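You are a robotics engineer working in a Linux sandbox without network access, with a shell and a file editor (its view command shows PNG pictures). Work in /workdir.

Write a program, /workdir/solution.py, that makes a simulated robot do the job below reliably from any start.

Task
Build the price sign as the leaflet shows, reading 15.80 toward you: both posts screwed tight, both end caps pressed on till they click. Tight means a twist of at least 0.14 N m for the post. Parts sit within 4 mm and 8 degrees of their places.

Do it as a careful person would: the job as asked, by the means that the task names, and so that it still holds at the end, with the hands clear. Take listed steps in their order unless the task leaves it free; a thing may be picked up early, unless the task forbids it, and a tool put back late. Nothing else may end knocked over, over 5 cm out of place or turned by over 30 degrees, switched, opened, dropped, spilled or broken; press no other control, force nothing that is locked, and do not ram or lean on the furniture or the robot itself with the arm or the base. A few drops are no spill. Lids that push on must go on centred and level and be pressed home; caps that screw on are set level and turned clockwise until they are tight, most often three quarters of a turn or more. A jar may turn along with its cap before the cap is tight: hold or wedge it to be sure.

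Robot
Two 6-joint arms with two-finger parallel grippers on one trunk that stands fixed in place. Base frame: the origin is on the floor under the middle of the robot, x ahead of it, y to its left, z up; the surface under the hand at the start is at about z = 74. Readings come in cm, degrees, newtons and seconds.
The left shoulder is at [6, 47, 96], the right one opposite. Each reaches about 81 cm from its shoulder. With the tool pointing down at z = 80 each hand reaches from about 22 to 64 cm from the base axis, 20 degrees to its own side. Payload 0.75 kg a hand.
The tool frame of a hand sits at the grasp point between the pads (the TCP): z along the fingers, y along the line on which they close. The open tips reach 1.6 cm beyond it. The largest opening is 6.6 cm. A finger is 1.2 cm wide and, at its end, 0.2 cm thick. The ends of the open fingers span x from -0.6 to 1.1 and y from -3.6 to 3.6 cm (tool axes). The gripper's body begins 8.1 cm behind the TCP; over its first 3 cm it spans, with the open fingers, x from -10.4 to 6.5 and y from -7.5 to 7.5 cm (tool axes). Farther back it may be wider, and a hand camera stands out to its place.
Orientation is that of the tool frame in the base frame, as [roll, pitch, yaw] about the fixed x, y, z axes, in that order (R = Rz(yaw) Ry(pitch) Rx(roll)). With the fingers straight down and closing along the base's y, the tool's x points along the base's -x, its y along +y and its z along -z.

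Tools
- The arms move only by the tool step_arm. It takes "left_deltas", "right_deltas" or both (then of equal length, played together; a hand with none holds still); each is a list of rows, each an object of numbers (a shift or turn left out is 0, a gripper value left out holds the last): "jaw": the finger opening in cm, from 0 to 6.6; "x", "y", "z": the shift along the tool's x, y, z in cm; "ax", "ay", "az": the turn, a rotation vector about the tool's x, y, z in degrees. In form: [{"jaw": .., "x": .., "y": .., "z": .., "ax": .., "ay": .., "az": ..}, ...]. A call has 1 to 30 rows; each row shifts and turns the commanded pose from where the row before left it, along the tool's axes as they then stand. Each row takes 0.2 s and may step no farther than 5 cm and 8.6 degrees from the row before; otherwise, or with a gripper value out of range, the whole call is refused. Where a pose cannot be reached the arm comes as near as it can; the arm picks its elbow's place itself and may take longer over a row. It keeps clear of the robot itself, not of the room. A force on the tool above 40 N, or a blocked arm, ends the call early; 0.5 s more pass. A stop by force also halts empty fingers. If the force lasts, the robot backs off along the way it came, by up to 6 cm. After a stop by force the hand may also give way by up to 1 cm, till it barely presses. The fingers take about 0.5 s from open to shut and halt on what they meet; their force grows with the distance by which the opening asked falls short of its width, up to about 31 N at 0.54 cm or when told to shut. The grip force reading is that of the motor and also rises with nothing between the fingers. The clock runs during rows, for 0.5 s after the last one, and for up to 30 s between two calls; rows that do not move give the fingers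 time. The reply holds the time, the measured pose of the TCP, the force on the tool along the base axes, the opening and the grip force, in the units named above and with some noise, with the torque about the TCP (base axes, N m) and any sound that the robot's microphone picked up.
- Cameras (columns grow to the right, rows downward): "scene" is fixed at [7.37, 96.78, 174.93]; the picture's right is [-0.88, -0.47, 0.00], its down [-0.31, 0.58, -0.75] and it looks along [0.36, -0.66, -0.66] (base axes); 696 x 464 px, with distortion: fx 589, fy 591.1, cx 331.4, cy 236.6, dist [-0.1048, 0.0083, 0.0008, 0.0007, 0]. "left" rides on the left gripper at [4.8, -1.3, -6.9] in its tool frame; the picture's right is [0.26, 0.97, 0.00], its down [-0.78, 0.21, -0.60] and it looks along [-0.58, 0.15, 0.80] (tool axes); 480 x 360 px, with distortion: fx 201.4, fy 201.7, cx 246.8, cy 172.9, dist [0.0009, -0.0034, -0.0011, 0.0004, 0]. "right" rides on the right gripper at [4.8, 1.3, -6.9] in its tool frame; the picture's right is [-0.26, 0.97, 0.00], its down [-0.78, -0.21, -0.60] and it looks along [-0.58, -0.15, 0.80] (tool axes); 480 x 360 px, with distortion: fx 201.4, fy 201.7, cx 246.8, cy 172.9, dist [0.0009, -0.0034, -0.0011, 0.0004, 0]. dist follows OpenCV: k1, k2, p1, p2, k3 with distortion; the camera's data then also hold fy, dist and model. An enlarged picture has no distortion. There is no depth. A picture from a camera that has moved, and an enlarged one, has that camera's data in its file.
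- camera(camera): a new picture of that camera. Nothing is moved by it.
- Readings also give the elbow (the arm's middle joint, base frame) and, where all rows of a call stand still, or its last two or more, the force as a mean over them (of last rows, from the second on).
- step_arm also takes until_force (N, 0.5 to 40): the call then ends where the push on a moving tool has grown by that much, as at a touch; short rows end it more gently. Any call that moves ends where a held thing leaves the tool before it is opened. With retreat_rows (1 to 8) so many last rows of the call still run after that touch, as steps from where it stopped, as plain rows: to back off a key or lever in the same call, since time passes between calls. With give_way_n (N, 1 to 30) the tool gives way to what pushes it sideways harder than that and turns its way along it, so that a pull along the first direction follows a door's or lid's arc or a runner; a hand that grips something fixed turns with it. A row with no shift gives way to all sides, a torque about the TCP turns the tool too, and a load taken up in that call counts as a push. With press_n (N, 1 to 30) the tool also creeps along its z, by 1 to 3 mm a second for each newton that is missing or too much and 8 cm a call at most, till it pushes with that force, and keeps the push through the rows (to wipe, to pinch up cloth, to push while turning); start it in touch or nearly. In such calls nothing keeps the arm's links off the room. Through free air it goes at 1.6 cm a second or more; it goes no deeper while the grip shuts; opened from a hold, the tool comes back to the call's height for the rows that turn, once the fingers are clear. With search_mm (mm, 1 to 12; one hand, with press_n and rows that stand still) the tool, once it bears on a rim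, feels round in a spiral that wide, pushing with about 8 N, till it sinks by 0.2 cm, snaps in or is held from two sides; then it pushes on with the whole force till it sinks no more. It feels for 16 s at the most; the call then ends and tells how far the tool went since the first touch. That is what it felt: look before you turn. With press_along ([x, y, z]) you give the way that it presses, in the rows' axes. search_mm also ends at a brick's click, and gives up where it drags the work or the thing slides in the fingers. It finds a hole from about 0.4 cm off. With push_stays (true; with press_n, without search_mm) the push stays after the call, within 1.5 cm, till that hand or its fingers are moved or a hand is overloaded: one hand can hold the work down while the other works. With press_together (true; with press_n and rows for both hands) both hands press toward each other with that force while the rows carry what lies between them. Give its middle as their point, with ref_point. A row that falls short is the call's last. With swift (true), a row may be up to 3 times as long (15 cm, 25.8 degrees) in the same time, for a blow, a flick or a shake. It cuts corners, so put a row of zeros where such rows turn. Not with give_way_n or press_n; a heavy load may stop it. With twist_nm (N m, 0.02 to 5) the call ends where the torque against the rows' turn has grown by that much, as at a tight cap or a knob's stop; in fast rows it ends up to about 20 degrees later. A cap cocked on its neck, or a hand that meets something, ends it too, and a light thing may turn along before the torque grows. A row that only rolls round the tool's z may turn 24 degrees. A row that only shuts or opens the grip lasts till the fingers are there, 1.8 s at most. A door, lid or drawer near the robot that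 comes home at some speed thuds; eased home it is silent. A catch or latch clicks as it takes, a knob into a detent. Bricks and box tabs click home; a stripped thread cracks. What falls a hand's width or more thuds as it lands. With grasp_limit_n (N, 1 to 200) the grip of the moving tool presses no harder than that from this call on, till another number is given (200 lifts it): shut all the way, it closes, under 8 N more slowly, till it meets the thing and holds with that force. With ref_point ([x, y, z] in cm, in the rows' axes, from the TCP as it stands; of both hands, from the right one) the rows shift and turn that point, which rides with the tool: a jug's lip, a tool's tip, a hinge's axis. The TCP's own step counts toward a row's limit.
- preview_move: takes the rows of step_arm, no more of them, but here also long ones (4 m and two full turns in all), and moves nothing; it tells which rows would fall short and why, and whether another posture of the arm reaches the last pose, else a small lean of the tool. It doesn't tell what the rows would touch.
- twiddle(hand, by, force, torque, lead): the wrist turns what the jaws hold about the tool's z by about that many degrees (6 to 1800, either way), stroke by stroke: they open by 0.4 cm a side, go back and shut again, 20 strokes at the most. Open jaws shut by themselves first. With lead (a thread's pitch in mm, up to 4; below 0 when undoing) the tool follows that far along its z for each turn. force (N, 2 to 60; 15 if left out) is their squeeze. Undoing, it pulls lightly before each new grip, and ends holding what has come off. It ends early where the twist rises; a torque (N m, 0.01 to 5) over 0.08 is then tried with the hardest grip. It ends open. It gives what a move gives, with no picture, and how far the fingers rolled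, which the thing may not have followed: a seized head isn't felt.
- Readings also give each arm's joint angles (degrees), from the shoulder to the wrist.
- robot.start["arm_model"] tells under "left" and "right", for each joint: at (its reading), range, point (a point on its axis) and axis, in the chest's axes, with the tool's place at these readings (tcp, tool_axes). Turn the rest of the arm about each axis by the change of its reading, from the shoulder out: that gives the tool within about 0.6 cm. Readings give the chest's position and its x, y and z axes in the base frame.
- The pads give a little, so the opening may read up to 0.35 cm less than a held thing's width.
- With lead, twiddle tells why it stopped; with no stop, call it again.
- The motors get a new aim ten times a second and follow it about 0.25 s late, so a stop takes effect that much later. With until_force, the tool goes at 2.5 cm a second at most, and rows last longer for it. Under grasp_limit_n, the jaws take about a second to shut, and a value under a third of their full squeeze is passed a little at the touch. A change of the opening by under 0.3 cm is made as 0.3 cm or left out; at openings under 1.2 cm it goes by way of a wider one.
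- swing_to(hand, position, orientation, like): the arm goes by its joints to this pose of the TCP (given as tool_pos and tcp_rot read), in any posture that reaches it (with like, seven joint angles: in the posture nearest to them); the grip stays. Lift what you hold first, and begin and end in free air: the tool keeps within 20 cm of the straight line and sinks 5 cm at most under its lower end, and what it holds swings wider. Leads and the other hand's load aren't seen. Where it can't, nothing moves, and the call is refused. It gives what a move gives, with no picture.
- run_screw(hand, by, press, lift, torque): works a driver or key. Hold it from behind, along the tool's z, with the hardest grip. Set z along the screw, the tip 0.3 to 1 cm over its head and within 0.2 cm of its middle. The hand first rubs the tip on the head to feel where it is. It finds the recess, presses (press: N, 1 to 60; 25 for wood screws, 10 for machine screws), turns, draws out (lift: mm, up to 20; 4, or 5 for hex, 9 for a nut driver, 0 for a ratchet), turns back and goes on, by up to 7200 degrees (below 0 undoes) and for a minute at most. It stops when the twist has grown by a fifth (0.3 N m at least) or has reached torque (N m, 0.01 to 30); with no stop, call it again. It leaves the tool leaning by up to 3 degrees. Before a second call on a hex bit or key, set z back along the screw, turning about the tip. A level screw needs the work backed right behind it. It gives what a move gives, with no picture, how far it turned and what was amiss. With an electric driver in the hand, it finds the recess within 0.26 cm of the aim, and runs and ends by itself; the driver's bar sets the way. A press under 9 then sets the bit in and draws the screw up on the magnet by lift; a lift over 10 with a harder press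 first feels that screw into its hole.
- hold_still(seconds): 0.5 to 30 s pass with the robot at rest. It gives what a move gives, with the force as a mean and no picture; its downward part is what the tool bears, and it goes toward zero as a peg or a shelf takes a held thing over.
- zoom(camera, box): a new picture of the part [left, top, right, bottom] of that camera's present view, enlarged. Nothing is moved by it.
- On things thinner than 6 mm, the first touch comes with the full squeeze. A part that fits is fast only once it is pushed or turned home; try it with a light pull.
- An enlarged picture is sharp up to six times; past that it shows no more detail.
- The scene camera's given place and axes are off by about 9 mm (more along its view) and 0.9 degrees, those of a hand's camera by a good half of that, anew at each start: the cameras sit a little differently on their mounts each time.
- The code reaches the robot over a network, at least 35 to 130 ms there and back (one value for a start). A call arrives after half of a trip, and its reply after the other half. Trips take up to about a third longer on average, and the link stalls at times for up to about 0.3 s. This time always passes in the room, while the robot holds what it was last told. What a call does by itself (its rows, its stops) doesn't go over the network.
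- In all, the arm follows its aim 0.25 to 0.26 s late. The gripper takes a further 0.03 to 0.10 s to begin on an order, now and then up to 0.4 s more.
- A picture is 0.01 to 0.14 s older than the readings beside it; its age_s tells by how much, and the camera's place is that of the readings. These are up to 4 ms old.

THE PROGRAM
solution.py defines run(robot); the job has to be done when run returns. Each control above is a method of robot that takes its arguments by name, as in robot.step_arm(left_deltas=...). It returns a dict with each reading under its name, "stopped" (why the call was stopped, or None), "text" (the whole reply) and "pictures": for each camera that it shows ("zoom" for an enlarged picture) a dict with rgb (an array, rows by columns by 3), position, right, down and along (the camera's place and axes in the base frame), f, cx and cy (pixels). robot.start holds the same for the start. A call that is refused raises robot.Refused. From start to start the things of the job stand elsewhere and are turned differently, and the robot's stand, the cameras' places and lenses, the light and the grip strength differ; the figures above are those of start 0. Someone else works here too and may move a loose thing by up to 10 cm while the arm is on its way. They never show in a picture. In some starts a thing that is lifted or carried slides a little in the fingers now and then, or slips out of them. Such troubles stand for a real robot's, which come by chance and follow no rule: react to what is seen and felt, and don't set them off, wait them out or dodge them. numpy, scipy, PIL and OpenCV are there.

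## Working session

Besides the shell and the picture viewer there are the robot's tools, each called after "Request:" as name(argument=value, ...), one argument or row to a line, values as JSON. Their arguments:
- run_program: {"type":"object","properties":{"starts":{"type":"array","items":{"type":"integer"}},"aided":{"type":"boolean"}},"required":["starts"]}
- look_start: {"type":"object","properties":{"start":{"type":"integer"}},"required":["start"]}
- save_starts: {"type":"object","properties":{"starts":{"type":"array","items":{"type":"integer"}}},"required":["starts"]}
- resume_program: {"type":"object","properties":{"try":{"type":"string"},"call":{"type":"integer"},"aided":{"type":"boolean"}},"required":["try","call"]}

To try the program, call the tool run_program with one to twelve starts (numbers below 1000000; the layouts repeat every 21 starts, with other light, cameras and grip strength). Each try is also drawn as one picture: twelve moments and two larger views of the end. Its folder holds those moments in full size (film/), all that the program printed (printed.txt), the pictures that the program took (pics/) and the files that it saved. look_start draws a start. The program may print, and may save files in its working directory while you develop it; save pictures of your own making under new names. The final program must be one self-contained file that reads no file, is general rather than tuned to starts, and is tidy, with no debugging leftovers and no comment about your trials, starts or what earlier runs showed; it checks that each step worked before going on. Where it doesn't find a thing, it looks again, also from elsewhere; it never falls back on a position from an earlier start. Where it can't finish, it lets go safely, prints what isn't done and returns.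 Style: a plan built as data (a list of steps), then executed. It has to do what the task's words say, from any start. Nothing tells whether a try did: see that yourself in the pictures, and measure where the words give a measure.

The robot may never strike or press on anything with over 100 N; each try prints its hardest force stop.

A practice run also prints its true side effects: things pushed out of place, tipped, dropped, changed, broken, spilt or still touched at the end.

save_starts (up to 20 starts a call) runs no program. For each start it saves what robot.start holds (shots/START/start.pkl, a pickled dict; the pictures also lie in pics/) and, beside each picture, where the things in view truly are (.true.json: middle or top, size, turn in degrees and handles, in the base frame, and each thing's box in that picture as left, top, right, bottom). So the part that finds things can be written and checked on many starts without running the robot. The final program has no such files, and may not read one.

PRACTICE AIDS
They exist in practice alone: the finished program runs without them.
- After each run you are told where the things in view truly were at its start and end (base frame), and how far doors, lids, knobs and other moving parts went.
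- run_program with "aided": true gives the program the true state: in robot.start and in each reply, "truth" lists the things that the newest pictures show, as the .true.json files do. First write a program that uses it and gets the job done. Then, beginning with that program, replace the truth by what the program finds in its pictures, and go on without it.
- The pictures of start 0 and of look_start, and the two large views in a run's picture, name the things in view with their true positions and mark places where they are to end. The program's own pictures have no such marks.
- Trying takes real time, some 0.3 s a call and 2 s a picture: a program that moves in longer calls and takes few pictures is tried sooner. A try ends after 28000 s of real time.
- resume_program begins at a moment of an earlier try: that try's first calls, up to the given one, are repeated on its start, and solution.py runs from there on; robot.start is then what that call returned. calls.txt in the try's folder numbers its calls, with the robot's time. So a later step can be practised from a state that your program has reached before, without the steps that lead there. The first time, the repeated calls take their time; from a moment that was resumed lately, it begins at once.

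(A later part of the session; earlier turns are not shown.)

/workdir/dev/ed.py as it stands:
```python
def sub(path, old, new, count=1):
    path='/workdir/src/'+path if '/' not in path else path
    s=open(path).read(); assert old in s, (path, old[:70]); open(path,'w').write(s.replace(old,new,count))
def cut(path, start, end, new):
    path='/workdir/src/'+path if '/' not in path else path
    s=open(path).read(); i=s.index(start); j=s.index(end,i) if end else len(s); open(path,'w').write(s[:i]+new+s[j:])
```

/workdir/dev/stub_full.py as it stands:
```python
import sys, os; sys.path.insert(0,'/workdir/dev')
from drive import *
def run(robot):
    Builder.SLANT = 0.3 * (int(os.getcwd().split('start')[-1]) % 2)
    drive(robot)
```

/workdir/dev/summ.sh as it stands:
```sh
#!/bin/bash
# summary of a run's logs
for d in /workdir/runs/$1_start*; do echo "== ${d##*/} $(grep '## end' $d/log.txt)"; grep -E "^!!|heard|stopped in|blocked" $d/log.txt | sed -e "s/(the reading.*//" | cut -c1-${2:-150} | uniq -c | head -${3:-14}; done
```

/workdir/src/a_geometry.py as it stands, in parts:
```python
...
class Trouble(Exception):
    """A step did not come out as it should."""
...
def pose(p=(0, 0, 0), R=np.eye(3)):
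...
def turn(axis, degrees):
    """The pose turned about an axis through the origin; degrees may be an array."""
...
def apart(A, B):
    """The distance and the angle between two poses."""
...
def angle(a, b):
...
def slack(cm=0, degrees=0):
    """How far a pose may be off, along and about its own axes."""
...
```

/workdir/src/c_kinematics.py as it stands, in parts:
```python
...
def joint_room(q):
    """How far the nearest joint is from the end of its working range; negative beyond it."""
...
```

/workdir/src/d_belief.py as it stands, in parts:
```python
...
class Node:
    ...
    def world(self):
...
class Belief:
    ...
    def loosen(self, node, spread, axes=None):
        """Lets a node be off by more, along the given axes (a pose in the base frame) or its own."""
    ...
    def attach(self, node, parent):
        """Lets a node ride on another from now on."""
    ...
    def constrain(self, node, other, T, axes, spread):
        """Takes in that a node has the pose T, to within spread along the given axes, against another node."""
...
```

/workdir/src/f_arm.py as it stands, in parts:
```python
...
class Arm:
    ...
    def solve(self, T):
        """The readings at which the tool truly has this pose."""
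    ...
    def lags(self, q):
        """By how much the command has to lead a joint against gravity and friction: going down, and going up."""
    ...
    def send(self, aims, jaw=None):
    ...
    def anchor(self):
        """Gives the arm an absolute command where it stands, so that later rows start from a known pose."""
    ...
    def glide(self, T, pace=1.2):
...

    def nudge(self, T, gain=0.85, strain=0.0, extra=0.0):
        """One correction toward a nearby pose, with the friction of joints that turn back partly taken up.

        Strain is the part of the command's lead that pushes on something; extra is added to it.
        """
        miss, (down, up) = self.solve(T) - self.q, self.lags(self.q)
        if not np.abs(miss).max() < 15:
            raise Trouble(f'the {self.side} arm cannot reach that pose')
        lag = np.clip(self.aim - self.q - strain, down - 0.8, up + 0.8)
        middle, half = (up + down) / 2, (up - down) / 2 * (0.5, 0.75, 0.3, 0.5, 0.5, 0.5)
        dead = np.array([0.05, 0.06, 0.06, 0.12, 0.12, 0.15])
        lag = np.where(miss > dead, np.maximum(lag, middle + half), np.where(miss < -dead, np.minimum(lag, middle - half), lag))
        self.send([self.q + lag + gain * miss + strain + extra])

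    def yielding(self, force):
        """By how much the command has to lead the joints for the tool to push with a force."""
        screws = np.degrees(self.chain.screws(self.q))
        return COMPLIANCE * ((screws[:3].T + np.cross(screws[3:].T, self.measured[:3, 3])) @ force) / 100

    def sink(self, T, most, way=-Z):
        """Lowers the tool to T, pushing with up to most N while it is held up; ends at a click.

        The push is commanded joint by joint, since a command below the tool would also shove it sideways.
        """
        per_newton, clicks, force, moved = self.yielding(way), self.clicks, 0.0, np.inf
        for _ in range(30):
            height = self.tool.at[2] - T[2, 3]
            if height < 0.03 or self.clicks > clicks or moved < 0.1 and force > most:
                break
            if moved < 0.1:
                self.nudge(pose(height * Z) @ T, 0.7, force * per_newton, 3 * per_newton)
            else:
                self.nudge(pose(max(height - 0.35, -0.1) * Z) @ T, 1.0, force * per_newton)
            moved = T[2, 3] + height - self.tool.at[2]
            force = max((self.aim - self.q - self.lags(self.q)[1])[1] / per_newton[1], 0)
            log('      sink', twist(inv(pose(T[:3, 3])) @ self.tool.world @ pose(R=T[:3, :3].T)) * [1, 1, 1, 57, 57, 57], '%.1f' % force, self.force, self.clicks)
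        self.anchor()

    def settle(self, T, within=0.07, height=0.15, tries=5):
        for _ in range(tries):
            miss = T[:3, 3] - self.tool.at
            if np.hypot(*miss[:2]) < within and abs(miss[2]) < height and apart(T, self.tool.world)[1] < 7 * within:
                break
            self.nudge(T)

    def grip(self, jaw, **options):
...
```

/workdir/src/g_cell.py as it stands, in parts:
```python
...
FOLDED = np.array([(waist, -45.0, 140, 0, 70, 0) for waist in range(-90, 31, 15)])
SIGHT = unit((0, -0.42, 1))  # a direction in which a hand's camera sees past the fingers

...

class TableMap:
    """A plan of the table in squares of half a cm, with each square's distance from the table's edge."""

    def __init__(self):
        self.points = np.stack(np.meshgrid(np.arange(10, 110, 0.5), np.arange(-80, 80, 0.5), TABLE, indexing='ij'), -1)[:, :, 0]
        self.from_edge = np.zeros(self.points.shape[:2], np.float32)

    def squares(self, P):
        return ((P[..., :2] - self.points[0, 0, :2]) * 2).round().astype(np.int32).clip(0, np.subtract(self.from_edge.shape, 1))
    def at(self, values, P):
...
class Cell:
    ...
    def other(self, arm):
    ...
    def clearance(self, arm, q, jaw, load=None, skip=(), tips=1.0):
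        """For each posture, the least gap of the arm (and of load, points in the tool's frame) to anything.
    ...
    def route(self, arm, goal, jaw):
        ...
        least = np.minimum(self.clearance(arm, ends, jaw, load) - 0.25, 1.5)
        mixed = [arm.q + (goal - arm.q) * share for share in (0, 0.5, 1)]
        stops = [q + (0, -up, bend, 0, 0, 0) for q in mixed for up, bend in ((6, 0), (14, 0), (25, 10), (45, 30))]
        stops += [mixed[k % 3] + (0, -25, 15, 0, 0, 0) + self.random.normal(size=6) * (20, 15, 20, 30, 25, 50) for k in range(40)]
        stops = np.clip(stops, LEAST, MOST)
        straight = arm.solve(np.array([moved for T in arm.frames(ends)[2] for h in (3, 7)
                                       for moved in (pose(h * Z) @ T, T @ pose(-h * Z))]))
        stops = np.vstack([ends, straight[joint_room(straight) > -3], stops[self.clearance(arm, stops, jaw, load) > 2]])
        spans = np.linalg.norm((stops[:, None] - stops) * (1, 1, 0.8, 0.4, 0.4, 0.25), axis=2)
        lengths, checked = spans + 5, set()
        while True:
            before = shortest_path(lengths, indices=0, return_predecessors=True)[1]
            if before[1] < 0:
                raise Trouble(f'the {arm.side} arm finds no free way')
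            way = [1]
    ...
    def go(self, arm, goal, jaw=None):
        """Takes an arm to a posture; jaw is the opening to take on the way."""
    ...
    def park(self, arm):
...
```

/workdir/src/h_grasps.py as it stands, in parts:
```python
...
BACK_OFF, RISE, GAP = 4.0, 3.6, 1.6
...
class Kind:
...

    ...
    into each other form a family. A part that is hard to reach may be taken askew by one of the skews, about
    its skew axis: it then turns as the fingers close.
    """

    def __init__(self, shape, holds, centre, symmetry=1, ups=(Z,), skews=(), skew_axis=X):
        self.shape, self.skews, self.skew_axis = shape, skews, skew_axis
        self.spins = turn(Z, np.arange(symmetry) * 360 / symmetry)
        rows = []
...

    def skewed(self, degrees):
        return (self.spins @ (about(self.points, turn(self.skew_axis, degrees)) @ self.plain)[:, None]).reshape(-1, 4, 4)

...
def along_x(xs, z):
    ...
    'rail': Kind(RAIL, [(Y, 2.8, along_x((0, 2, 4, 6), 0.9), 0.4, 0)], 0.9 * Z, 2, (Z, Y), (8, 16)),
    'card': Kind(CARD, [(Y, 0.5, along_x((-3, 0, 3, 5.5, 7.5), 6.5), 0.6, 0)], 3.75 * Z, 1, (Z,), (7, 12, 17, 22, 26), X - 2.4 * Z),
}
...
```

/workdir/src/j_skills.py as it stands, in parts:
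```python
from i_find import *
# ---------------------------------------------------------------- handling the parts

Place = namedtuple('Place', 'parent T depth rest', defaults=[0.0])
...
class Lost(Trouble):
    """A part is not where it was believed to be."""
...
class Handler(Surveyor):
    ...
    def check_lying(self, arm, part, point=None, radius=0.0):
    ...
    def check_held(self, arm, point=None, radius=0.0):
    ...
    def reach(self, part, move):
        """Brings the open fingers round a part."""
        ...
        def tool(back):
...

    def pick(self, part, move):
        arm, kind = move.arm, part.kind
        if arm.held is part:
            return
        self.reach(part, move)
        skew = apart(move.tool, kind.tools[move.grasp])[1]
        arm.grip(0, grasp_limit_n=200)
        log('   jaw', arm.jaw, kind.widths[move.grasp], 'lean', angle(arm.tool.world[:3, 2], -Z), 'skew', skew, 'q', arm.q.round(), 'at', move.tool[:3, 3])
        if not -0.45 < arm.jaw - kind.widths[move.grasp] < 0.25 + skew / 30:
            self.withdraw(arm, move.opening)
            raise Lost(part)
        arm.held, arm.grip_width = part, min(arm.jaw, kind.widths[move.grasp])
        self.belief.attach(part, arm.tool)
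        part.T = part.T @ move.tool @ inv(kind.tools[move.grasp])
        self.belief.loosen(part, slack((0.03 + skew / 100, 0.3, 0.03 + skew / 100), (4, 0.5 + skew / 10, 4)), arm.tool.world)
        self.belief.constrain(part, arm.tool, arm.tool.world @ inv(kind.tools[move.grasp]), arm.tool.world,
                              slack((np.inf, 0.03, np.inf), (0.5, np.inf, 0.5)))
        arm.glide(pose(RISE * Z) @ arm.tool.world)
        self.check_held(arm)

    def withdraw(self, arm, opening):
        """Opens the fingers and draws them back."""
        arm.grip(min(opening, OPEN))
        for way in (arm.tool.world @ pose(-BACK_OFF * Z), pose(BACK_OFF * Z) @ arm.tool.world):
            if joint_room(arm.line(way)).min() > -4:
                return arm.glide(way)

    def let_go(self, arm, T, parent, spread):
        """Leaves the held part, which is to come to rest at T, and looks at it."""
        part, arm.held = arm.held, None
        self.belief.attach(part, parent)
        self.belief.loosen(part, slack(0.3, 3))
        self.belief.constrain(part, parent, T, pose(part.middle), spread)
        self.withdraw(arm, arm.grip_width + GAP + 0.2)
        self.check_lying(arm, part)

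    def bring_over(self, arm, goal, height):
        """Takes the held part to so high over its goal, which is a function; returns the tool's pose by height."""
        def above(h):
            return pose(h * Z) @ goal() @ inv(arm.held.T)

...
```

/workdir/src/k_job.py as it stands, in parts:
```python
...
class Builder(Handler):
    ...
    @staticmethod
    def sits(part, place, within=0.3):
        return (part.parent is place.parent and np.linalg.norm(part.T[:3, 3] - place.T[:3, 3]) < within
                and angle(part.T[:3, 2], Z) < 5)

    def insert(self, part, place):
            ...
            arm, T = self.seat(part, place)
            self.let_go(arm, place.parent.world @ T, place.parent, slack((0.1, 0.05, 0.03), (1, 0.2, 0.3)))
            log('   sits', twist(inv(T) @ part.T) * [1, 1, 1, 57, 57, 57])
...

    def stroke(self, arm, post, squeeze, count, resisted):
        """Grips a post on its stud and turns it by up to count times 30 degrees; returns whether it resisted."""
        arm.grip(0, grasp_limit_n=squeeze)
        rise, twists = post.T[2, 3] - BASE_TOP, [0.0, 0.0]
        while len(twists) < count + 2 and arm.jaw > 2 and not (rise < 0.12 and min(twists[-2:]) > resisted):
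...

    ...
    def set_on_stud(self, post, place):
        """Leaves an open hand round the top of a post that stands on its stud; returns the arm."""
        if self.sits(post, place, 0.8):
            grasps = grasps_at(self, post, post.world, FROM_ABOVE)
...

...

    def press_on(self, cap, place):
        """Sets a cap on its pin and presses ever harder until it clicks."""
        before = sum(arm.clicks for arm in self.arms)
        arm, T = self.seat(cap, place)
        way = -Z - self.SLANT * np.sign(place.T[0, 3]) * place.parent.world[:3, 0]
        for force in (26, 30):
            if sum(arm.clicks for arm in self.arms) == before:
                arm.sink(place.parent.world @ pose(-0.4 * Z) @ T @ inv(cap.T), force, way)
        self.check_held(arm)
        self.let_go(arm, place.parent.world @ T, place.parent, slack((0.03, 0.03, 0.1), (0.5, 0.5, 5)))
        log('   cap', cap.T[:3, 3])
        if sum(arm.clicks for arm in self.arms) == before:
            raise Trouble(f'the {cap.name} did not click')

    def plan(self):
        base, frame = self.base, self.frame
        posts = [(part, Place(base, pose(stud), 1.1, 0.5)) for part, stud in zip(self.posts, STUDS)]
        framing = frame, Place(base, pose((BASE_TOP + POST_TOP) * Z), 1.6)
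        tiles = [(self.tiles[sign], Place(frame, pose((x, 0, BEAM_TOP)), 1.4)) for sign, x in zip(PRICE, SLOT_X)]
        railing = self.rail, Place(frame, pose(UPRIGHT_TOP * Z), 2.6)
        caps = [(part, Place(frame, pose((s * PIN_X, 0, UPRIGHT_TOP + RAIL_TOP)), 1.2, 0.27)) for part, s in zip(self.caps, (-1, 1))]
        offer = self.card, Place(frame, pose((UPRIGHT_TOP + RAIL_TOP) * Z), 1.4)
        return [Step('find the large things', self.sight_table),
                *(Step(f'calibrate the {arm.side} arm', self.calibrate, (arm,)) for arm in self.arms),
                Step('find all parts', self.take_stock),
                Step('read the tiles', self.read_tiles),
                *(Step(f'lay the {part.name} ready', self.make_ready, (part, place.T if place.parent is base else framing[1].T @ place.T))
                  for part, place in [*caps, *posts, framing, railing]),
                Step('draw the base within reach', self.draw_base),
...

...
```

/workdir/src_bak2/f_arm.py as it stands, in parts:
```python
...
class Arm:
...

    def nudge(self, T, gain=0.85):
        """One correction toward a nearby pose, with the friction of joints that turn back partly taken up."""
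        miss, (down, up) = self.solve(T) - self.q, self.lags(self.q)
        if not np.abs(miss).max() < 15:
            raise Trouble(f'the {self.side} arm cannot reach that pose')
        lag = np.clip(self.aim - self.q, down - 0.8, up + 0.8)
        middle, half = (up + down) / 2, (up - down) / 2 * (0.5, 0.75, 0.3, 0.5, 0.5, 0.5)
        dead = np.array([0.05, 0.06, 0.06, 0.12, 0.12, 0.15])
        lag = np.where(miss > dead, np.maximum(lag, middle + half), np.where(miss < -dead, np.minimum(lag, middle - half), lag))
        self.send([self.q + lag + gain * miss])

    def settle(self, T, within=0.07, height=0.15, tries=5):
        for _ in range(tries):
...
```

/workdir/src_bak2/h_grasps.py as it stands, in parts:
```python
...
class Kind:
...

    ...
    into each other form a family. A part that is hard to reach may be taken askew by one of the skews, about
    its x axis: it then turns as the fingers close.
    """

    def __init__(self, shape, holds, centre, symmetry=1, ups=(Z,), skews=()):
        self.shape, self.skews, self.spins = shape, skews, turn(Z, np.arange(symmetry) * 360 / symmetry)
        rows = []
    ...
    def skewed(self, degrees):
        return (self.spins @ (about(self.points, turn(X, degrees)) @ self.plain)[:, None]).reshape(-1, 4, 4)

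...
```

```bash
cd /workdir; cp -r src src_bak3; python3 - <<'E'
import sys; sys.path.insert(0,'dev')
from ed import *
cut('f_arm.py','    def nudge(','    def yielding','''    def nudge(self, T, gain=0.85):
        """One correction toward a nearby pose, with the friction of joints that turn back partly taken up."""
        miss, (down, up) = self.solve(T) - self.q, self.lags(self.q)
        if not np.abs(miss).max() < 15:
            raise Trouble(f'the {self.side} arm cannot reach that pose')
        lag = np.clip(self.aim - self.q, down - 0.8, up + 0.8)
        middle, half = (up + down) / 2, (up - down) / 2 * (0.5, 0.75, 0.3, 0.5, 0.5, 0.5)
        dead = np.array([0.05, 0.06, 0.06, 0.12, 0.12, 0.15])
        lag = np.where(miss > dead, np.maximum(lag, middle + half), np.where(miss < -dead, np.minimum(lag, middle - half), lag))
        self.send([self.q + lag + gain * miss])

''')
cut('f_arm.py','    def sink(','    def settle','''    def sink(self, T, most):
        """Lowers the tool to T, pushing ever harder with up to most N while it is held up; ends at a click.

        The push is commanded joint by joint, since a command below the tool would also shove it sideways.
        """
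        per_newton, clicks, force, moved = self.yielding(-Z), self.clicks, 0.0, np.inf
        for _ in range(30):
            height = self.tool.at[2] - T[2, 3]
            if height < 0.03 or self.clicks > clicks or moved < 0.1 and force > most or np.linalg.norm(self.force) > 34:
                break
            if moved < 0.1 or force > 8:
                self.send([self.aim + 2.5 * per_newton])
            else:
                self.nudge(pose(max(height - 0.35, -0.1) * Z) @ T, 1.0)
            moved = T[2, 3] + height - self.tool.at[2]
            force = (self.aim - self.q - self.lags(self.q)[1])[1] / per_newton[1]
            if most > 8: log('      sink', self.tool.at - T[:3, 3], '%.1f' % force, self.force, self.clicks)
        self.anchor()

''')
cut('g_cell.py','        spans = np.linalg.norm((stops[:, None]','    def go(','''        for steepness in (0.15, 0.03):
            def free(qs):
                away = np.linalg.norm((qs[:, None] - ends) * SWAY, axis=2)
                return (self.clearance(arm, qs, jaw, load) > np.minimum((least + steepness * away).min(1), 1.5)).all()

            if way := shortest_way(stops, free):
                return stops[way[1:]]
        raise Trouble(f'the {arm.side} arm finds no free way')

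''')
sub('g_cell.py','class TableMap:','''def shortest_way(stops, free):
    """The indices of the postures on the shortest way from the first to the second along which all is free."""
    spans = np.linalg.norm((stops[:, None] - stops) * SWAY, axis=2)
    lengths, checked = spans + 5, set()
    while (before := shortest_path(lengths, indices=0, return_predecessors=True)[1])[1] >= 0:
        way = [1]
        while way[0]:
            way.insert(0, before[way[0]])
        legs = set(zip(way, way[1:])) - checked
        if not legs:
            return way
        checked |= legs
        for a, b in legs:
            if not free(np.linspace(stops[a], stops[b], int(spans[a, b] / 1.2) + 3)):
                lengths[a, b] = lengths[b, a] = 0
    return None


class TableMap:''')
sub('g_cell.py',"SIGHT = unit","SWAY = np.array([1, 1, 0.8, 0.4, 0.4, 0.25])  # how far each joint carries the hand, against the first\nSIGHT = unit")
# card
sub('h_grasps.py',"along_x((-3, 0, 3, 5.5, 7.5), 6.5), 0.6, 0)], 3.75 * Z, 1, (Z,), (7, 12, 17, 22, 26), X - 2.4 * Z)","along_x((-2.5, 0, 2.5), 6.0), 1.0, 0)], 3.75 * Z, 1, (Z,), (4, 8, 12, 16, 19, 22, 25))")
sub('h_grasps.py',"""about
    its skew axis: it then turns as the fingers close.""","""about
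    its x axis: it then turns as the fingers close.""")
sub('h_grasps.py',"skews=(), skew_axis=X):\n        self.shape, self.skews, self.skew_axis = shape, skews, skew_axis","skews=()):\n        self.shape, self.skews = shape, skews")
sub('h_grasps.py',"turn(self.skew_axis, degrees)","turn(X, degrees)")
cut('j_skills.py',"    def pick(","    def withdraw(",'''    def pick(self, part, move):
        """Takes a part and lifts it."""
        arm, kind = move.arm, part.kind
        if arm.held is part:
            return
        self.reach(part, move)
        skew = apart(move.tool, kind.tools[move.grasp])[1]
        wedged = skew > 1 and part.parent is not None
        arm.grip(0, grasp_limit_n=8 if wedged else 200)
        log('   jaw', arm.jaw, kind.widths[move.grasp], 'lean', angle(arm.tool.world[:3, 2], -Z), 'skew', skew, 'q', arm.q.round(), 'at', move.tool[:3, 3])
        if not -0.45 < arm.jaw - kind.widths[move.grasp] < 0.25 + skew / 20:
            self.withdraw(arm, move.opening)
            raise Lost(part)
        arm.held, arm.grip_width = part, min(arm.jaw, kind.widths[move.grasp])
        self.belief.attach(part, arm.tool)
        part.T = part.T @ move.tool @ inv(kind.tools[move.grasp])
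        self.belief.loosen(part, slack((0.03 + skew / 100, 0.3, 0.03 + skew / 100), (4, 0.5 + skew / 10, 4)), arm.tool.world)
        self.belief.constrain(part, arm.tool, arm.tool.world @ inv(kind.tools[move.grasp]), arm.tool.world,
                              slack((np.inf, 0.03, np.inf), (0.5, np.inf, 0.5)))
        if wedged:
            self.ease_out(arm)
        else:
            arm.glide(pose(RISE * Z) @ arm.tool.world)
        self.check_held(arm)

    @staticmethod
    def ease_out(arm):
        """Draws a part that is pinched askew out of its slot.

        A firm grip would jam it in the slot, and a light one would lose it as it swings free. So the grip
        is light until the part is nearly out, while the hand follows the lean that the slot allows it.
        """
        start, lean = arm.tool.world, arm.held.world[:3, 2] * (1, 1, 0)
        for goal, step, squeeze in ((1.15, 0.25, 200), (RISE, 0.8, 200)):
            for _ in range(25):
                rise = arm.tool.at[2] - start[2, 3]
                if rise > goal:
                    break
                with contextlib.suppress(Trouble):
                    arm.nudge(pose((rise + step) * Z + 2 * np.clip(rise + step - 0.7, 0, 1.5) * lean) @ start)
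                log('      ease', arm.tool.at - start[:3, 3], arm.jaw, arm.force)
            arm.grip(0, grasp_limit_n=squeeze)
        if arm.tool.at[2] - start[2, 3] < 2.5:
            raise Trouble(f'the {arm.held.name} sticks in its slot')

''')
sub('j_skills.py',"from i_find import *\n","from i_find import *\nimport contextlib\n")
sub('j_skills.py',"for goal, step, squeeze in ((1.15, 0.25, 200), (RISE, 0.8, 200)):","for goal, step in ((1.15, 0.25), (RISE, 0.8)):")
sub('j_skills.py',"arm.grip(0, grasp_limit_n=squeeze)\n        if arm.tool","arm.grip(0, grasp_limit_n=200)\n        if arm.tool")
cut('k_job.py',"    def press_on(","    def plan(",'''    def press_on(self, cap, place):
        """Sets a cap on its pin and presses on it with the shut fingertips until it clicks."""
        self.insert(cap, place)

        def over(height, rolls=0.0):
            return pose(cap.at + (CAP.high[2] + height) * Z) @ turn(Z, rolls) @ DOWN @ pose(-TIP)

        options = []
        for arm in self.arms:
            rolls = np.arange(0, 360, 15.0)
            q = arm.solve(over(BACK_OFF, rolls))
            good = (joint_room(q) > 3) & (joint_room(arm.solve(over(0, rolls))) > 3)
            options += zip(np.linalg.norm((q[good] - arm.q) * SWAY, axis=1) - q[good, 2], itertools.repeat(arm), rolls[good])
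        if not options:
            raise Trouble(f'the {cap.name} is out of reach')
        _, arm, roll = min(options, key=lambda option: option[0])
        self.park(self.other(arm))
        self.go(arm, arm.solve(over(BACK_OFF, roll)), 3.0)
        arm.glide(over(1.5, roll))
        self.check_lying(arm, cap, cap.middle, 5)
        arm.grip(0)
        arm.settle(over(0.6, roll), 0.08, 0.2)
        arm.sink(over(-0.8, roll), 32)
        arm.glide(over(BACK_OFF, roll))
        if sum(arm.clicks for arm in self.arms) <= self.caps.index(cap):
            raise Trouble(f'the {cap.name} did not click')

''')
sub('k_job.py',"""    def sits(part, place, within=0.3):
        return (part.parent is place.parent and np.linalg.norm(part.T[:3, 3] - place.T[:3, 3]) < within
""","""    def sits(part, place):
        return (part.parent is place.parent and np.linalg.norm(part.T[:3, 3] - place.T[:3, 3]) < 0.3 + place.rest
""")
sub('k_job.py',"self.sits(post, place, 0.8)","self.sits(post, place)")
sub('k_job.py',"self.let_go(arm, place.parent.world @ T, place.parent, slack((0.1, 0.05, 0.03), (1, 0.2, 0.3)))","self.let_go(arm, place.parent.world @ T, place.parent, slack((0.1, 0.05, 0.03 + place.rest), (1, 0.2, 0.3)))")
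E
cat dev/t_plan.py | head -40; cat dev/layouts.py
```

```text
from fake import *
import sys
def sview(c,r):
    p=r.start['pictures']['scene']; K=np.array([[p['f'],0,p['cx']],[0,p.get('fy',p['f']),p['cy']],[0,0,1]])
    K2=K.copy(); K2[1,1]=p['f']; rgb=cv2.undistort(p['rgb'],K,np.array(p['dist']),None,K2)
    return View(rgb/table_colour(rgb),p['f'],(p['cx'],p['cy']),c.scene)
if __name__=='__main__':
  for n in map(int,sys.argv[1:]):
    r=Fake(n); c=Cell(r); from_truth(c,layout(n)); c.table.note(sview(c,r))
    W=pose((38,3,TABLE))@turn(Z,-90); zone=np.vstack([apply(T,BASE.skin) for T in (W,c.base.world)])
    print(n,end=':')
    posts=sorted(c.posts,key=lambda p:-p.at[1]); caps=sorted(c.caps,key=lambda p:-p.at[1])
    k=KINDS['post']; top=(k.tools[:,2,2]<-0.999)&(k.tools[:,2,3]>7)
    jobs=[(posts[0],(-9,0,1.2),top),(posts[1],(9,0,1.2),top),(caps[0],(-13.5,0,19),True),(caps[1],(13.5,0,19),True),(c.frame,(0,0,9.2),True),(c.rail,(0,0,17.6),True),(c.card,(0,0,19),True)]
    jobs+=[(c.tiles[k],(x,0,11.2),True) for k,x in zip('15.80',SLOT_X)]
    c.table.known[(c.table.points[...,0]>23)&(c.table.points[...,0]<80)&(np.abs(c.table.points[...,1])<58)]=1
    for part,p,among in jobs:
        end=grasps_at(c,part,W@pose(p),among,False); out=[]; t=time.time()
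        for hop in range(4):
            try: start=grasps_now(c,part)
            except Trouble: out.append('UNREACHABLE'); break
            m=best_move(c,part.kind,start,end); sk=lambda m: ' sk%.0f'%apart(m.tool,part.kind.tools[m.grasp])[1] if m and apart(m.tool,part.kind.tools[m.grasp])[1]>1 else ''
            inzone=c.table.at(c.table.from_outlines([zone]),apply(part.world,part.shape.skin)).min()<berth(apply(part.world,part.shape.skin)) and part.parent is None
            if m.cost<12 and not inzone: out.append('%s%.1f%s'%(m.arm.side[0],m.cost,sk(m))); break
            tot,spot,m=best_stop(c,part,start,end,[zone])
            if spot is None: out.append('FAIL %.1f'%start.costs.min()); break
            part.T=spot@m.spin; part.parent=None
            out.append('%s%.1f%s(%.0f,%.0f,t%.0f)'%(m.arm.side[0],m.cost,sk(m),*part.middle[:2],angle(part.T[:3,2],Z)))
        print(' '+part.name,' '.join(out),'%.0fs'%(time.time()-t) if time.time()-t>5 else '',end=';')
    print()
import json,glob
def layout(n):
    out={}
    for f in glob.glob(f'/workdir/shots/{n}/pics/*.true.json'):
        for t in json.load(open(f))['things']:
            L=out.setdefault(t['name'],[])
            if not any(u['centre']==t['centre'] for u in L): L.append(t)
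    return out
if __name__=='__main__':
    names={}
    for n in range(20):
        L=layout(n); f=lambda k:' '.join('(%.0f,%.0f,%d)'%(t['centre'][0],t['centre'][1],t['yaw']) for t in L.get(k,[]))
        print(n,'card',f('offer card')[:-5],'F',f('sign frame'),'R',f('top rail'),'P',f('post'),'C',f('end cap'))
        for k,v in L.items(): names[k]=v[0]
    for k,v in names.items(): print(k,v['centre'],v['size'],v['yaw'],v['tilt'],v['foot_top_z'])
```

```bash
cd /workdir; echo "import sys; sys.path.insert(0,'/workdir/dev')
from drive import *
def run(robot):
    drive(robot)" > solution.py; cp solution.py dev/stub_full.py; cd dev; python3 t_route.py 244 | tail -6 | tr '\n' ' '; python3 -m pyflakes ../src/k_job.py ../src/j_skills.py 2>&1 | grep -v "may be undefined\|unable to detect" | head; cat fake.py; grep -n "def from_truth" -A25 *.py | head -40
```

```text
2 3 2 2 2 2 
python3.13: No module named pyflakes
from exp import *
from h_grasps import *
class Fake:
    def __init__(s,n): s.start=pickle.load(open(f'/workdir/shots/{n}/start.pkl','rb')); s.n=0
exp.py:9:def from_truth(c,L):
exp.py-10-    def add(name,shape,T,parent=None,sp=slack(0.1,0.5)*ON_TABLE):
exp.py-11-        kind=[k for k in KINDS.values() if k.shape is shape]
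exp.py-12-        n=Part(name,kind[0]) if kind else Node(name,T,shape,parent); n.T,n.parent=T,parent; c.things.append(n); setattr(c,name,n)
exp.py-13-        if sp is not None: c.belief.add(n,sp)
exp.py-14-        return n
exp.py-15-    at=lambda p,yaw: pose((p[0],p[1],TABLE))@turn(Z,yaw)
exp.py-16-    card=np.array(L['offer card'][0]['centre']); b=card+[-4,30,0]; tight=slack(0.02,0.05)*ON_TABLE
exp.py-17-    base=add('base',BASE,at(b,-90),sp=tight)
exp.py-18-    c.studs=[add('stud',STUD,pose((s*STUD_X,0,BASE_TOP)),base,None) for s in(-1,1)]
exp.py-19-    rack=add('rack',RACK,at(b+[-5,30,0],-90),sp=tight)
exp.py-20-    c.tiles={k:add('tile'+k,TILE,pose((x,y,RACK_TOP)),rack,slack((.03,.03,0),(0.5,0,0.3))) for k,(x,y) in zip('83.10569',RACK_SLOTS)}
exp.py-21-    stand=add('stand',STAND,at(card,-90),sp=tight); add('card',CARD,pose((0,0,STAND_TOP)),stand,slack((.03,.05,0),(1.5,0,0.3))); add('flash',FLASH,pose(),c.card,None)
exp.py-22-    for name,key,sh in(('frame','sign frame',FRAME),('rail','top rail',RAIL)): add(name,sh,at(L[key][0]['centre'],L[key][0]['yaw']))
exp.py-23-    c.caps=[add('cap',CAP,at(t['centre'],0)) for t in L['end cap']]
exp.py-24-    c.posts=[add('post',POST,at(t['centre'],t['yaw'])@pose((-4.8,0,1.25))@turn(Y,90),sp=slack((0,.1,.1),(0.5,0,0))) for t in L['post']]
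exp.py-25-    add('leaflet',LEAFLET,at(b+[11,40,0],-98),sp=None)
exp.py-26-def vantage(c,arm,point,dist,roll,tilt=(0,0)):
exp.py-27-    """a posture whose camera sees point from dist away"""
exp.py-28-    best=None
exp.py-29-    out=unit(np.r_[(point-arm.chain.shoulder)[:2],0]); az=np.degrees(np.arctan2(out[1],out[0]))
exp.py-30-    for lean in range(0,70,5):
exp.py-31-        R=turn(np.cross(out,Z),lean+tilt[0])@turn(out,tilt[1])@turn(Z,az+roll)@DOWN
exp.py-32-        cam=R@arm.camera.T; T=pose(point-cam[:3,3]-dist*(cam[:3,:3]@unit([0,-0.42,1])))@R
exp.py-33-        q=arm.solve(T)
exp.py-34-        if joint_room(q)>4 and c.clearance(arm,q,OPEN)[0]>2: return q
```

Request:
run_program(
  starts=[232,233,237,239,243,245],
  aided=true,
)

```text
start 232: the program ran to its end; ended at 1669 s after 1329 calls; force stops 6, the hardest at 40 N; side effects: none; picture: runs/045_start232/film.png
truly, at the start (base frame, cm): sign frame middle [48.8, -20.1, 79.5], turned -68.0 degrees; figure one tile middle [56.5, 31.9, 77.6], turned -90.0 degrees; figure five tile middle [63.5, 42.7, 77.6], turned -90.0 degrees; point tile middle [56.5, 37.3, 77.6], turned -90.0 degrees; figure eight tile middle [56.5, 48.1, 77.6], turned -90.0 degrees; figure zero tile middle [63.5, 48.1, 77.6], turned -90.0 degrees; top rail middle [60.2, -21.3, 75.4], turned -85.0 degrees; offer card middle [69.0, -20.0, 78.1], turned -90.0 degrees; post middle [46.2, 44.2, 75.2], turned -129.0 degrees; post middle [50.4, 2.4, 75.2], turned -15.0 degrees; end cap middle [48.1, 21.6, 75.1], turned -46.0 degrees; end cap middle [53.8, 16.2, 75.1], turned 63.0 degrees; sign base middle [65.0, 10.0, 75.2], turned -90.0 degrees; figure nine tile middle [63.5, 31.9, 77.6], turned -90.0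 degrees; figure three tile middle [56.5, 42.7, 77.6], turned -90.0 degrees
truly, at the end (base frame, cm): sign frame middle [35.7, 4.4, 89.0], turned -90.0 degrees; figure one tile middle [35.7, 10.9, 88.7], turned -90.0 degrees; figure eight tile middle [35.6, -2.1, 88.7], turned -90.0 degrees; top rail middle [35.7, 4.4, 93.3], turned -90.0 degrees; offer card middle [35.7, 4.4, 97.1], turned -90.0 degrees; post middle [35.7, 13.4, 80.2], turned 61.0 degrees; post middle [35.6, -4.6, 80.2], turned -81.0 degrees; end cap middle [35.8, 18.0, 94.4], turned 66.0 degrees; end cap middle [35.6, -9.2, 94.4], turned 131.0 degrees
Trying to draw the base within reach: the base is not where it was
Trying to draw the base within reach: the base is not where it was
Trying to seat the card: the card does not go into its place

start 233: the program ran to its end; ended at 1402 s after 1108 calls; force stops 1, the hardest at 40 N; side effects: none; picture: runs/045_start233/film.png
truly, at the start (base frame, cm): sign frame middle [46.2, -29.7, 79.5], turned -92.0 degrees; figure one tile middle [56.5, 31.9, 77.6], turned -90.0 degrees; figure five tile middle [63.5, 42.7, 77.6], turned -90.0 degrees; point tile middle [56.5, 37.3, 77.6], turned -90.0 degrees; figure eight tile middle [56.5, 48.1, 77.6], turned -90.0 degrees; figure zero tile middle [63.5, 48.1, 77.6], turned -90.0 degrees; top rail middle [41.2, -7.8, 75.4], turned -16.0 degrees; offer card middle [69.0, -20.0, 78.1], turned -90.0 degrees; post middle [48.6, 22.7, 75.2], turned -95.0 degrees; post middle [51.9, 10.2, 75.2], turned -91.0 degrees; end cap middle [55.2, 19.8, 75.1], turned 157.0 degrees; end cap middle [46.1, 9.2, 75.1], turned -51.0 degrees; figure three tile middle [56.5, 42.7, 77.6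], turned -90.0 degrees; figure nine tile middle [63.5, 31.9, 77.6], turned -90.0 degrees; figure six tile middle [63.5, 37.3, 77.6], turned -90.0 degrees; sign base middle [65.0, 10.0, 75.2], turned -90.0 degrees
truly, at the end (base frame, cm): sign frame middle [36.8, 4.1, 89.0], turned -91.0 degrees; figure one tile middle [36.9, 10.5, 88.7], turned -91.0 degrees; figure five tile middle [36.9, 6.2, 88.7], turned -91.0 degrees; point tile middle [36.8, 1.9, 88.7], turned -91.0 degrees; figure eight tile middle [36.8, -2.4, 88.7], turned -91.0 degrees; figure zero tile middle [36.7, -6.7, 88.7], turned -91.0 degrees; top rail middle [36.9, 4.0, 93.3], turned -91.0 degrees; offer card middle [36.9, 4.0, 97.1], turned -91.0 degrees; post middle [37.0, 13.0, 80.2], turned -165.0 degrees; post middle [36.7, -5.0, 80.2], turned 66.0 degrees; end cap middle [37.0, 17.7, 94.4], turned 123.0 degrees; end cap middle [36.6, -9.5, 94.4], turned -143.0 degrees

start 237: the program ran to its end; ended at 1384 s after 1155 calls; force stops 6, the hardest at 40 N; side effects: none; picture: runs/045_start237/film.png
truly, at the start (base frame, cm): sign frame middle [36.2, -11.3, 79.5], turned -63.0 degrees; figure one tile middle [56.5, 31.9, 77.6], turned -90.0 degrees; figure five tile middle [63.5, 42.7, 77.6], turned -90.0 degrees; point tile middle [56.5, 37.3, 77.6], turned -90.0 degrees; figure eight tile middle [56.5, 48.1, 77.6], turned -90.0 degrees; figure zero tile middle [63.5, 48.1, 77.6], turned -90.0 degrees; top rail middle [54.5, -20.3, 75.4], turned -73.0 degrees; offer card middle [69.0, -20.0, 78.1], turned -90.0 degrees; post middle [41.7, 24.6, 75.2], turned -158.0 degrees; post middle [53.9, 6.7, 75.2], turned 122.0 degrees; end cap middle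 [49.6, 21.3, 75.1], turned -98.0 degrees; end cap middle [42.2, 9.3, 75.1], turned -180.0 degrees
truly, at the end (base frame, cm): sign frame middle [34.6, 3.6, 89.0], turned -86.0 degrees; figure one tile middle [34.2, 10.0, 88.7], turned -86.0 degrees; point tile middle [34.8, 1.4, 88.7], turned -86.0 degrees; top rail middle [34.6, 3.6, 93.3], turned -86.0 degrees; offer card middle [34.4, 3.6, 97.1], turned -86.0 degrees; post middle [34.1, 12.5, 80.2], turned -27.0 degrees; post middle [35.2, -5.5, 80.2], turned 4.0 degrees; end cap middle [33.7, 17.1, 94.4], turned -18.0 degrees; end cap middle [35.4, -10.0, 94.4], turned 119.0 degrees

start 239: the program ran to its end; ended at 241 s after 161 calls; force stops 0; side effects: none; picture: runs/045_start239/film.png
truly, at the start (base frame, cm): sign frame middle [54.6, -23.4, 79.5], turned -84.0 degrees; figure one tile middle [56.5, 31.9, 77.6], turned -90.0 degrees; figure five tile middle [63.5, 42.7, 77.6], turned -90.0 degrees; point tile middle [56.5, 37.3, 77.6], turned -90.0 degrees; figure eight tile middle [56.5, 48.1, 77.6], turned -90.0 degrees; figure zero tile middle [63.5, 48.1, 77.6], turned -90.0 degrees; top rail middle [62.6, -25.1, 75.4], turned -92.0 degrees; offer card middle [69.0, -20.0, 78.1], turned -90.0 degrees; post middle [47.2, 38.6, 75.2], turned -149.0 degrees; post middle [44.4, -11.3, 75.2], turned 47.0 degrees; end cap middle [50.2, 14.1, 75.1], turned 15.0 degrees; end cap middle [56.6, 4.3, 75.1], turned -163.0 degrees; figure nine tile middle [63.5, 31.9, 77.6], turned -90.0 degrees; sign base middle [65.0, 10.0, 75.2], turned -90.0 degrees; figure three tile middle [56.5, 42.7, 77.6], turned -90.0 degrees; figure six tile middle [63.5, 37.3, 77.6], turned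 -90.0 degrees
truly, at the end (base frame, cm): sign frame middle [54.6, -23.4, 79.5], turned -84.0 degrees; figure one tile middle [56.5, 31.9, 77.6], turned -90.0 degrees; figure five tile middle [63.5, 42.7, 77.6], turned -90.0 degrees; point tile middle [56.5, 37.3, 77.6], turned -90.0 degrees; figure eight tile middle [56.5, 48.1, 77.6], turned -90.0 degrees; figure zero tile middle [63.5, 48.1, 77.6], turned -90.0 degrees; top rail middle [62.6, -25.1, 75.4], turned -92.0 degrees; offer card middle [69.0, -20.0, 78.1], turned -90.0 degrees; post middle [47.2, 38.6, 75.2], turned -149.0 degrees; post middle [44.4, -11.3, 75.2], turned 47.0 degrees; end cap middle [32.8, 53.4, 75.1], turned -82.0 degrees; end cap middle [57.6, -4.9, 75.1], turned -161.0 degrees
Trying to lay the right cap ready: the right cap is not where it was
Trying to lay the right cap ready: the right cap is out of reach
Trying to lay the right cap ready: the right cap is out of reach
Trying to lay the right cap ready: the right cap is out of reach
Trying to lay the right cap ready: the right cap is out of reach
Trying to lay the right cap ready: the right cap is out of reach
GAVE UP lay the right cap ready

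start 243: the program ran to its end; ended at 1454 s after 1150 calls; force stops 4, the hardest at 40 N; side effects: none; picture: runs/045_start243/film.png
truly, at the start (base frame, cm): sign frame middle [52.3, -22.7, 79.5], turned -90.0 degrees; figure one tile middle [56.5, 31.9, 77.6], turned -90.0 degrees; figure five tile middle [63.5, 42.7, 77.6], turned -90.0 degrees; point tile middle [56.5, 37.3, 77.6], turned -90.0 degrees; figure eight tile middle [56.5, 48.1, 77.6], turned -90.0 degrees; figure zero tile middle [63.5, 48.1, 77.6], turned -90.0 degrees; top rail middle [60.9, -20.8, 75.4], turned -76.0 degrees; offer card middle [69.0, -20.0, 78.1], turned -90.0 degrees; post middle [55.5, 11.1, 75.2], turned -113.0 degrees; post middle [41.0, -1.1, 75.2], turned -127.0 degrees; end cap middle [38.9, 34.3, 75.1], turned -50.0 degrees; end cap middle [47.3, -21.9, 75.1], turned -80.0 degrees; sign base middle [65.0, 10.0, 75.2], turned -90.0 degrees; figure nine tile middle [63.5, 31.9, 77.6], turned -90.0 degrees; figure three tile middle [56.5, 42.7, 77.6], turned -90.0 degrees
truly, at the end (base frame, cm): sign frame middle [37.3, 4.4, 89.0], turned -93.0 degrees; figure one tile middle [37.7, 10.7, 88.7], turned -93.0 degrees; figure eight tile middle [37.0, -2.1, 88.7], turned -93.0 degrees; top rail middle [37.3, 4.3, 93.3], turned -93.0 degrees; offer card middle [37.3, 4.3, 97.1], turned -93.0 degrees; post middle [37.9, 13.4, 80.2], turned -95.0 degrees; post middle [36.8, -4.6, 80.2], turned 102.0 degrees; end cap middle [38.1, 17.9, 94.4], turned 23.0 degrees; end cap middle [36.5, -9.2, 94.4], turned -73.0 degrees
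Trying to draw the base within reach: the base is not where it was

start 245: the program ran to its end; ended at 1508 s after 1298 calls; force stops 7, the hardest at 40 N; side effects: none; picture: runs/045_start245/film.png
truly, at the start (base frame, cm): sign frame middle [50.2, -22.9, 79.5], turned 94.0 degrees; figure one tile middle [56.5, 31.9, 77.6], turned -90.0 degrees; figure five tile middle [63.5, 42.7, 77.6], turned -90.0 degrees; point tile middle [56.5, 37.3, 77.6], turned -90.0 degrees; figure eight tile middle [56.5, 48.1, 77.6], turned -90.0 degrees; figure zero tile middle [63.5, 48.1, 77.6], turned -90.0 degrees; top rail middle [61.1, -22.7, 75.4], turned -88.0 degrees; offer card middle [69.0, -20.0, 78.1], turned -90.0 degrees; post middle [38.4, 42.7, 75.2], turned 50.0 degrees; post middle [48.5, 3.0, 75.2], turned 64.0 degrees; end cap middle [47.8, 17.0, 75.1], turned 159.0 degrees; end cap middle [55.8, 18.0, 75.1], turned 27.0 degrees; sign base middle [65.0, 10.0, 75.2], turned -90.0 degrees; figure nine tile middle [63.5, 31.9, 77.6], turned -90.0 degrees
truly, at the end (base frame, cm): sign frame middle [36.7, 5.0, 89.0], turned -87.0 degrees; figure one tile middle [36.3, 11.4, 88.7], turned -87.0 degrees; figure zero tile middle [37.2, -5.7, 88.7], turned -87.0 degrees; top rail middle [36.6, 4.9, 93.3], turned -87.0 degrees; offer card middle [36.6, 4.9, 97.1], turned -87.0 degrees; post middle [36.2, 14.0, 80.2], turned -121.0 degrees; post middle [37.1, -4.0, 80.2], turned 169.0 degrees; end cap middle [37.3, -8.6, 94.4], turned 67.0 degrees; end cap middle [36.0, 18.6, 94.4], turned 178.0 degrees
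Trying to press the left cap on: the left cap is not where it was
```

```bash
cd /workdir; dev/summ.sh 045 130 20 | grep -v "held thing left"
```

```text
== 045_start232 ## end call 1329 cpu 122 wall 1641
      1 !! TROUBLE draw the base within reach : the base is not where it was
      1 !! TROUBLE draw the base within reach : the base is not where it was
      1   [1062 step_arm] {}  | ['time_s: 1417.7', 'heard: snap']
      1   [1118 step_arm] {}  | ['time_s: 1480.6', 'heard: snap']
      1   [1146 step_arm] {} stopped in row 1 (right hand): the force on the tool passed its limit at 40 N 
      1   [1148 step_arm] {} stopped in row 1 (right hand): the force on the tool passed its limit at 40 N 
      1   [1150 step_arm] {} stopped in row 1 (right hand): the force on the tool passed its limit at 40 N 
      1   [1152 step_arm] {} stopped in row 1 (right hand): the force on the tool passed its limit at 40 N 
      1   [1155 step_arm] {} stopped in row 1 (right hand): the force on the tool passed its limit at 40 N 
      1   [1157 step_arm] {} stopped in row 1 (right hand): the force on the tool passed its limit at 40 N 
      1 !! TROUBLE seat the card : the card does not go into its place
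== 045_start233 ## end call 1108 cpu 93 wall 1335
      1   [268 step_arm] {} stopped in row 29 (left hand): the arm was blocked; the commanded pose is now the measured | ['time_s: 408.8',
      1   [359 step_arm] {} stopped in row 22 (left hand): the force on the tool passed its limit at 40 N 
      1   [992 step_arm] {}  | ['time_s: 1277.0', 'heard: snap', 'stops so far: 2, the hardest at 40 N']
      1   [1051 step_arm] {}  | ['time_s: 1345.5', 'heard: snap', 'stops so far: 2, the hardest at 40 N']
== 045_start237 ## end call 1155 cpu 84 wall 1281
      1   [372 step_arm] {} stopped in row 22 (left hand): the force on the tool passed its limit at 40 N 
      1   [390 step_arm] {} stopped in row 22 (left hand): the force on the tool passed its limit at 40 N 
      1   [1036 step_arm] {}  | ['time_s: 1269.6', 'heard: snap', 'stops so far: 2, the hardest at 40 N']
      1   [1082 step_arm] {}  | ['time_s: 1315.8', 'heard: snap', 'stops so far: 2, the hardest at 40 N']
      1   [1111 step_arm] {} stopped in row 1 (right hand): the force on the tool passed its limit at 40 N 
      1   [1113 step_arm] {} stopped in row 1 (right hand): the force on the tool passed its limit at 40 N 
      1   [1116 step_arm] {} stopped in row 1 (right hand): the force on the tool passed its limit at 40 N 
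      1   [1120 step_arm] {} stopped in row 1 (right hand): the force on the tool passed its limit at 40 N 
== 045_start239 ## end call 161 cpu 25 wall 221
      1 !! TROUBLE lay the right cap ready : the right cap is not where it was
      5 !! TROUBLE lay the right cap ready : the right cap is out of reach
      1 !! GAVE UP
== 045_start243 ## end call 1150 cpu 98 wall 1374
      1 !! TROUBLE draw the base within reach : the base is not where it was
      1   [334 step_arm] {} stopped in row 1 (left hand): the force on the tool passed its limit at 40 N 
      1   [1030 step_arm] {}  | ['time_s: 1327.5', 'heard: snap', 'stops so far: 1, the hardest at 40 N']
      1   [1081 step_arm] {}  | ['time_s: 1381.8', 'heard: snap', 'stops so far: 1, the hardest at 40 N']
      1   [1109 step_arm] {} stopped in row 1 (right hand): the force on the tool passed its limit at 40 N 
      1   [1112 step_arm] {} stopped in row 1 (right hand): the force on the tool passed its limit at 40 N 
      1   [1116 step_arm] {} stopped in row 1 (right hand): the force on the tool passed its limit at 40 N 
== 045_start245 ## end call 1298 cpu 94 wall 1483
      1   [266 step_arm] {} stopped in row 30 (left hand): the arm was blocked; the commanded pose is now the measured | ['time_s: 394.4',
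      1 !! TROUBLE press the left cap on : the left cap is not where it was
      1   [1130 step_arm] {}  | ['time_s: 1343.6', 'heard: snap', 'stops so far: 1']
      1   [1168 step_arm] {}  | ['time_s: 1380.7', 'heard: snap', 'stops so far: 1']
      1   [1241 step_arm] {} stopped in row 1 (right hand): the force on the tool passed its limit at 40 N 
      1   [1244 step_arm] {} stopped in row 1 (right hand): the force on the tool passed its limit at 40 N 
      1   [1246 step_arm] {} stopped in row 1 (right hand): the force on the tool passed its limit at 40 N 
      1   [1248 step_arm] {} stopped in row 1 (right hand): the force on the tool passed its limit at 40 N 
      1   [1250 step_arm] {} stopped in row 1 (right hand): the force on the tool passed its limit at 40 N 
      1   [1253 step_arm] {} stopped in row 1 (right hand): the force on the tool passed its limit at 40 N 
      1   [1256 step_arm] {} stopped in row 1 (right hand): the force on the tool passed its limit at 40 N 
```

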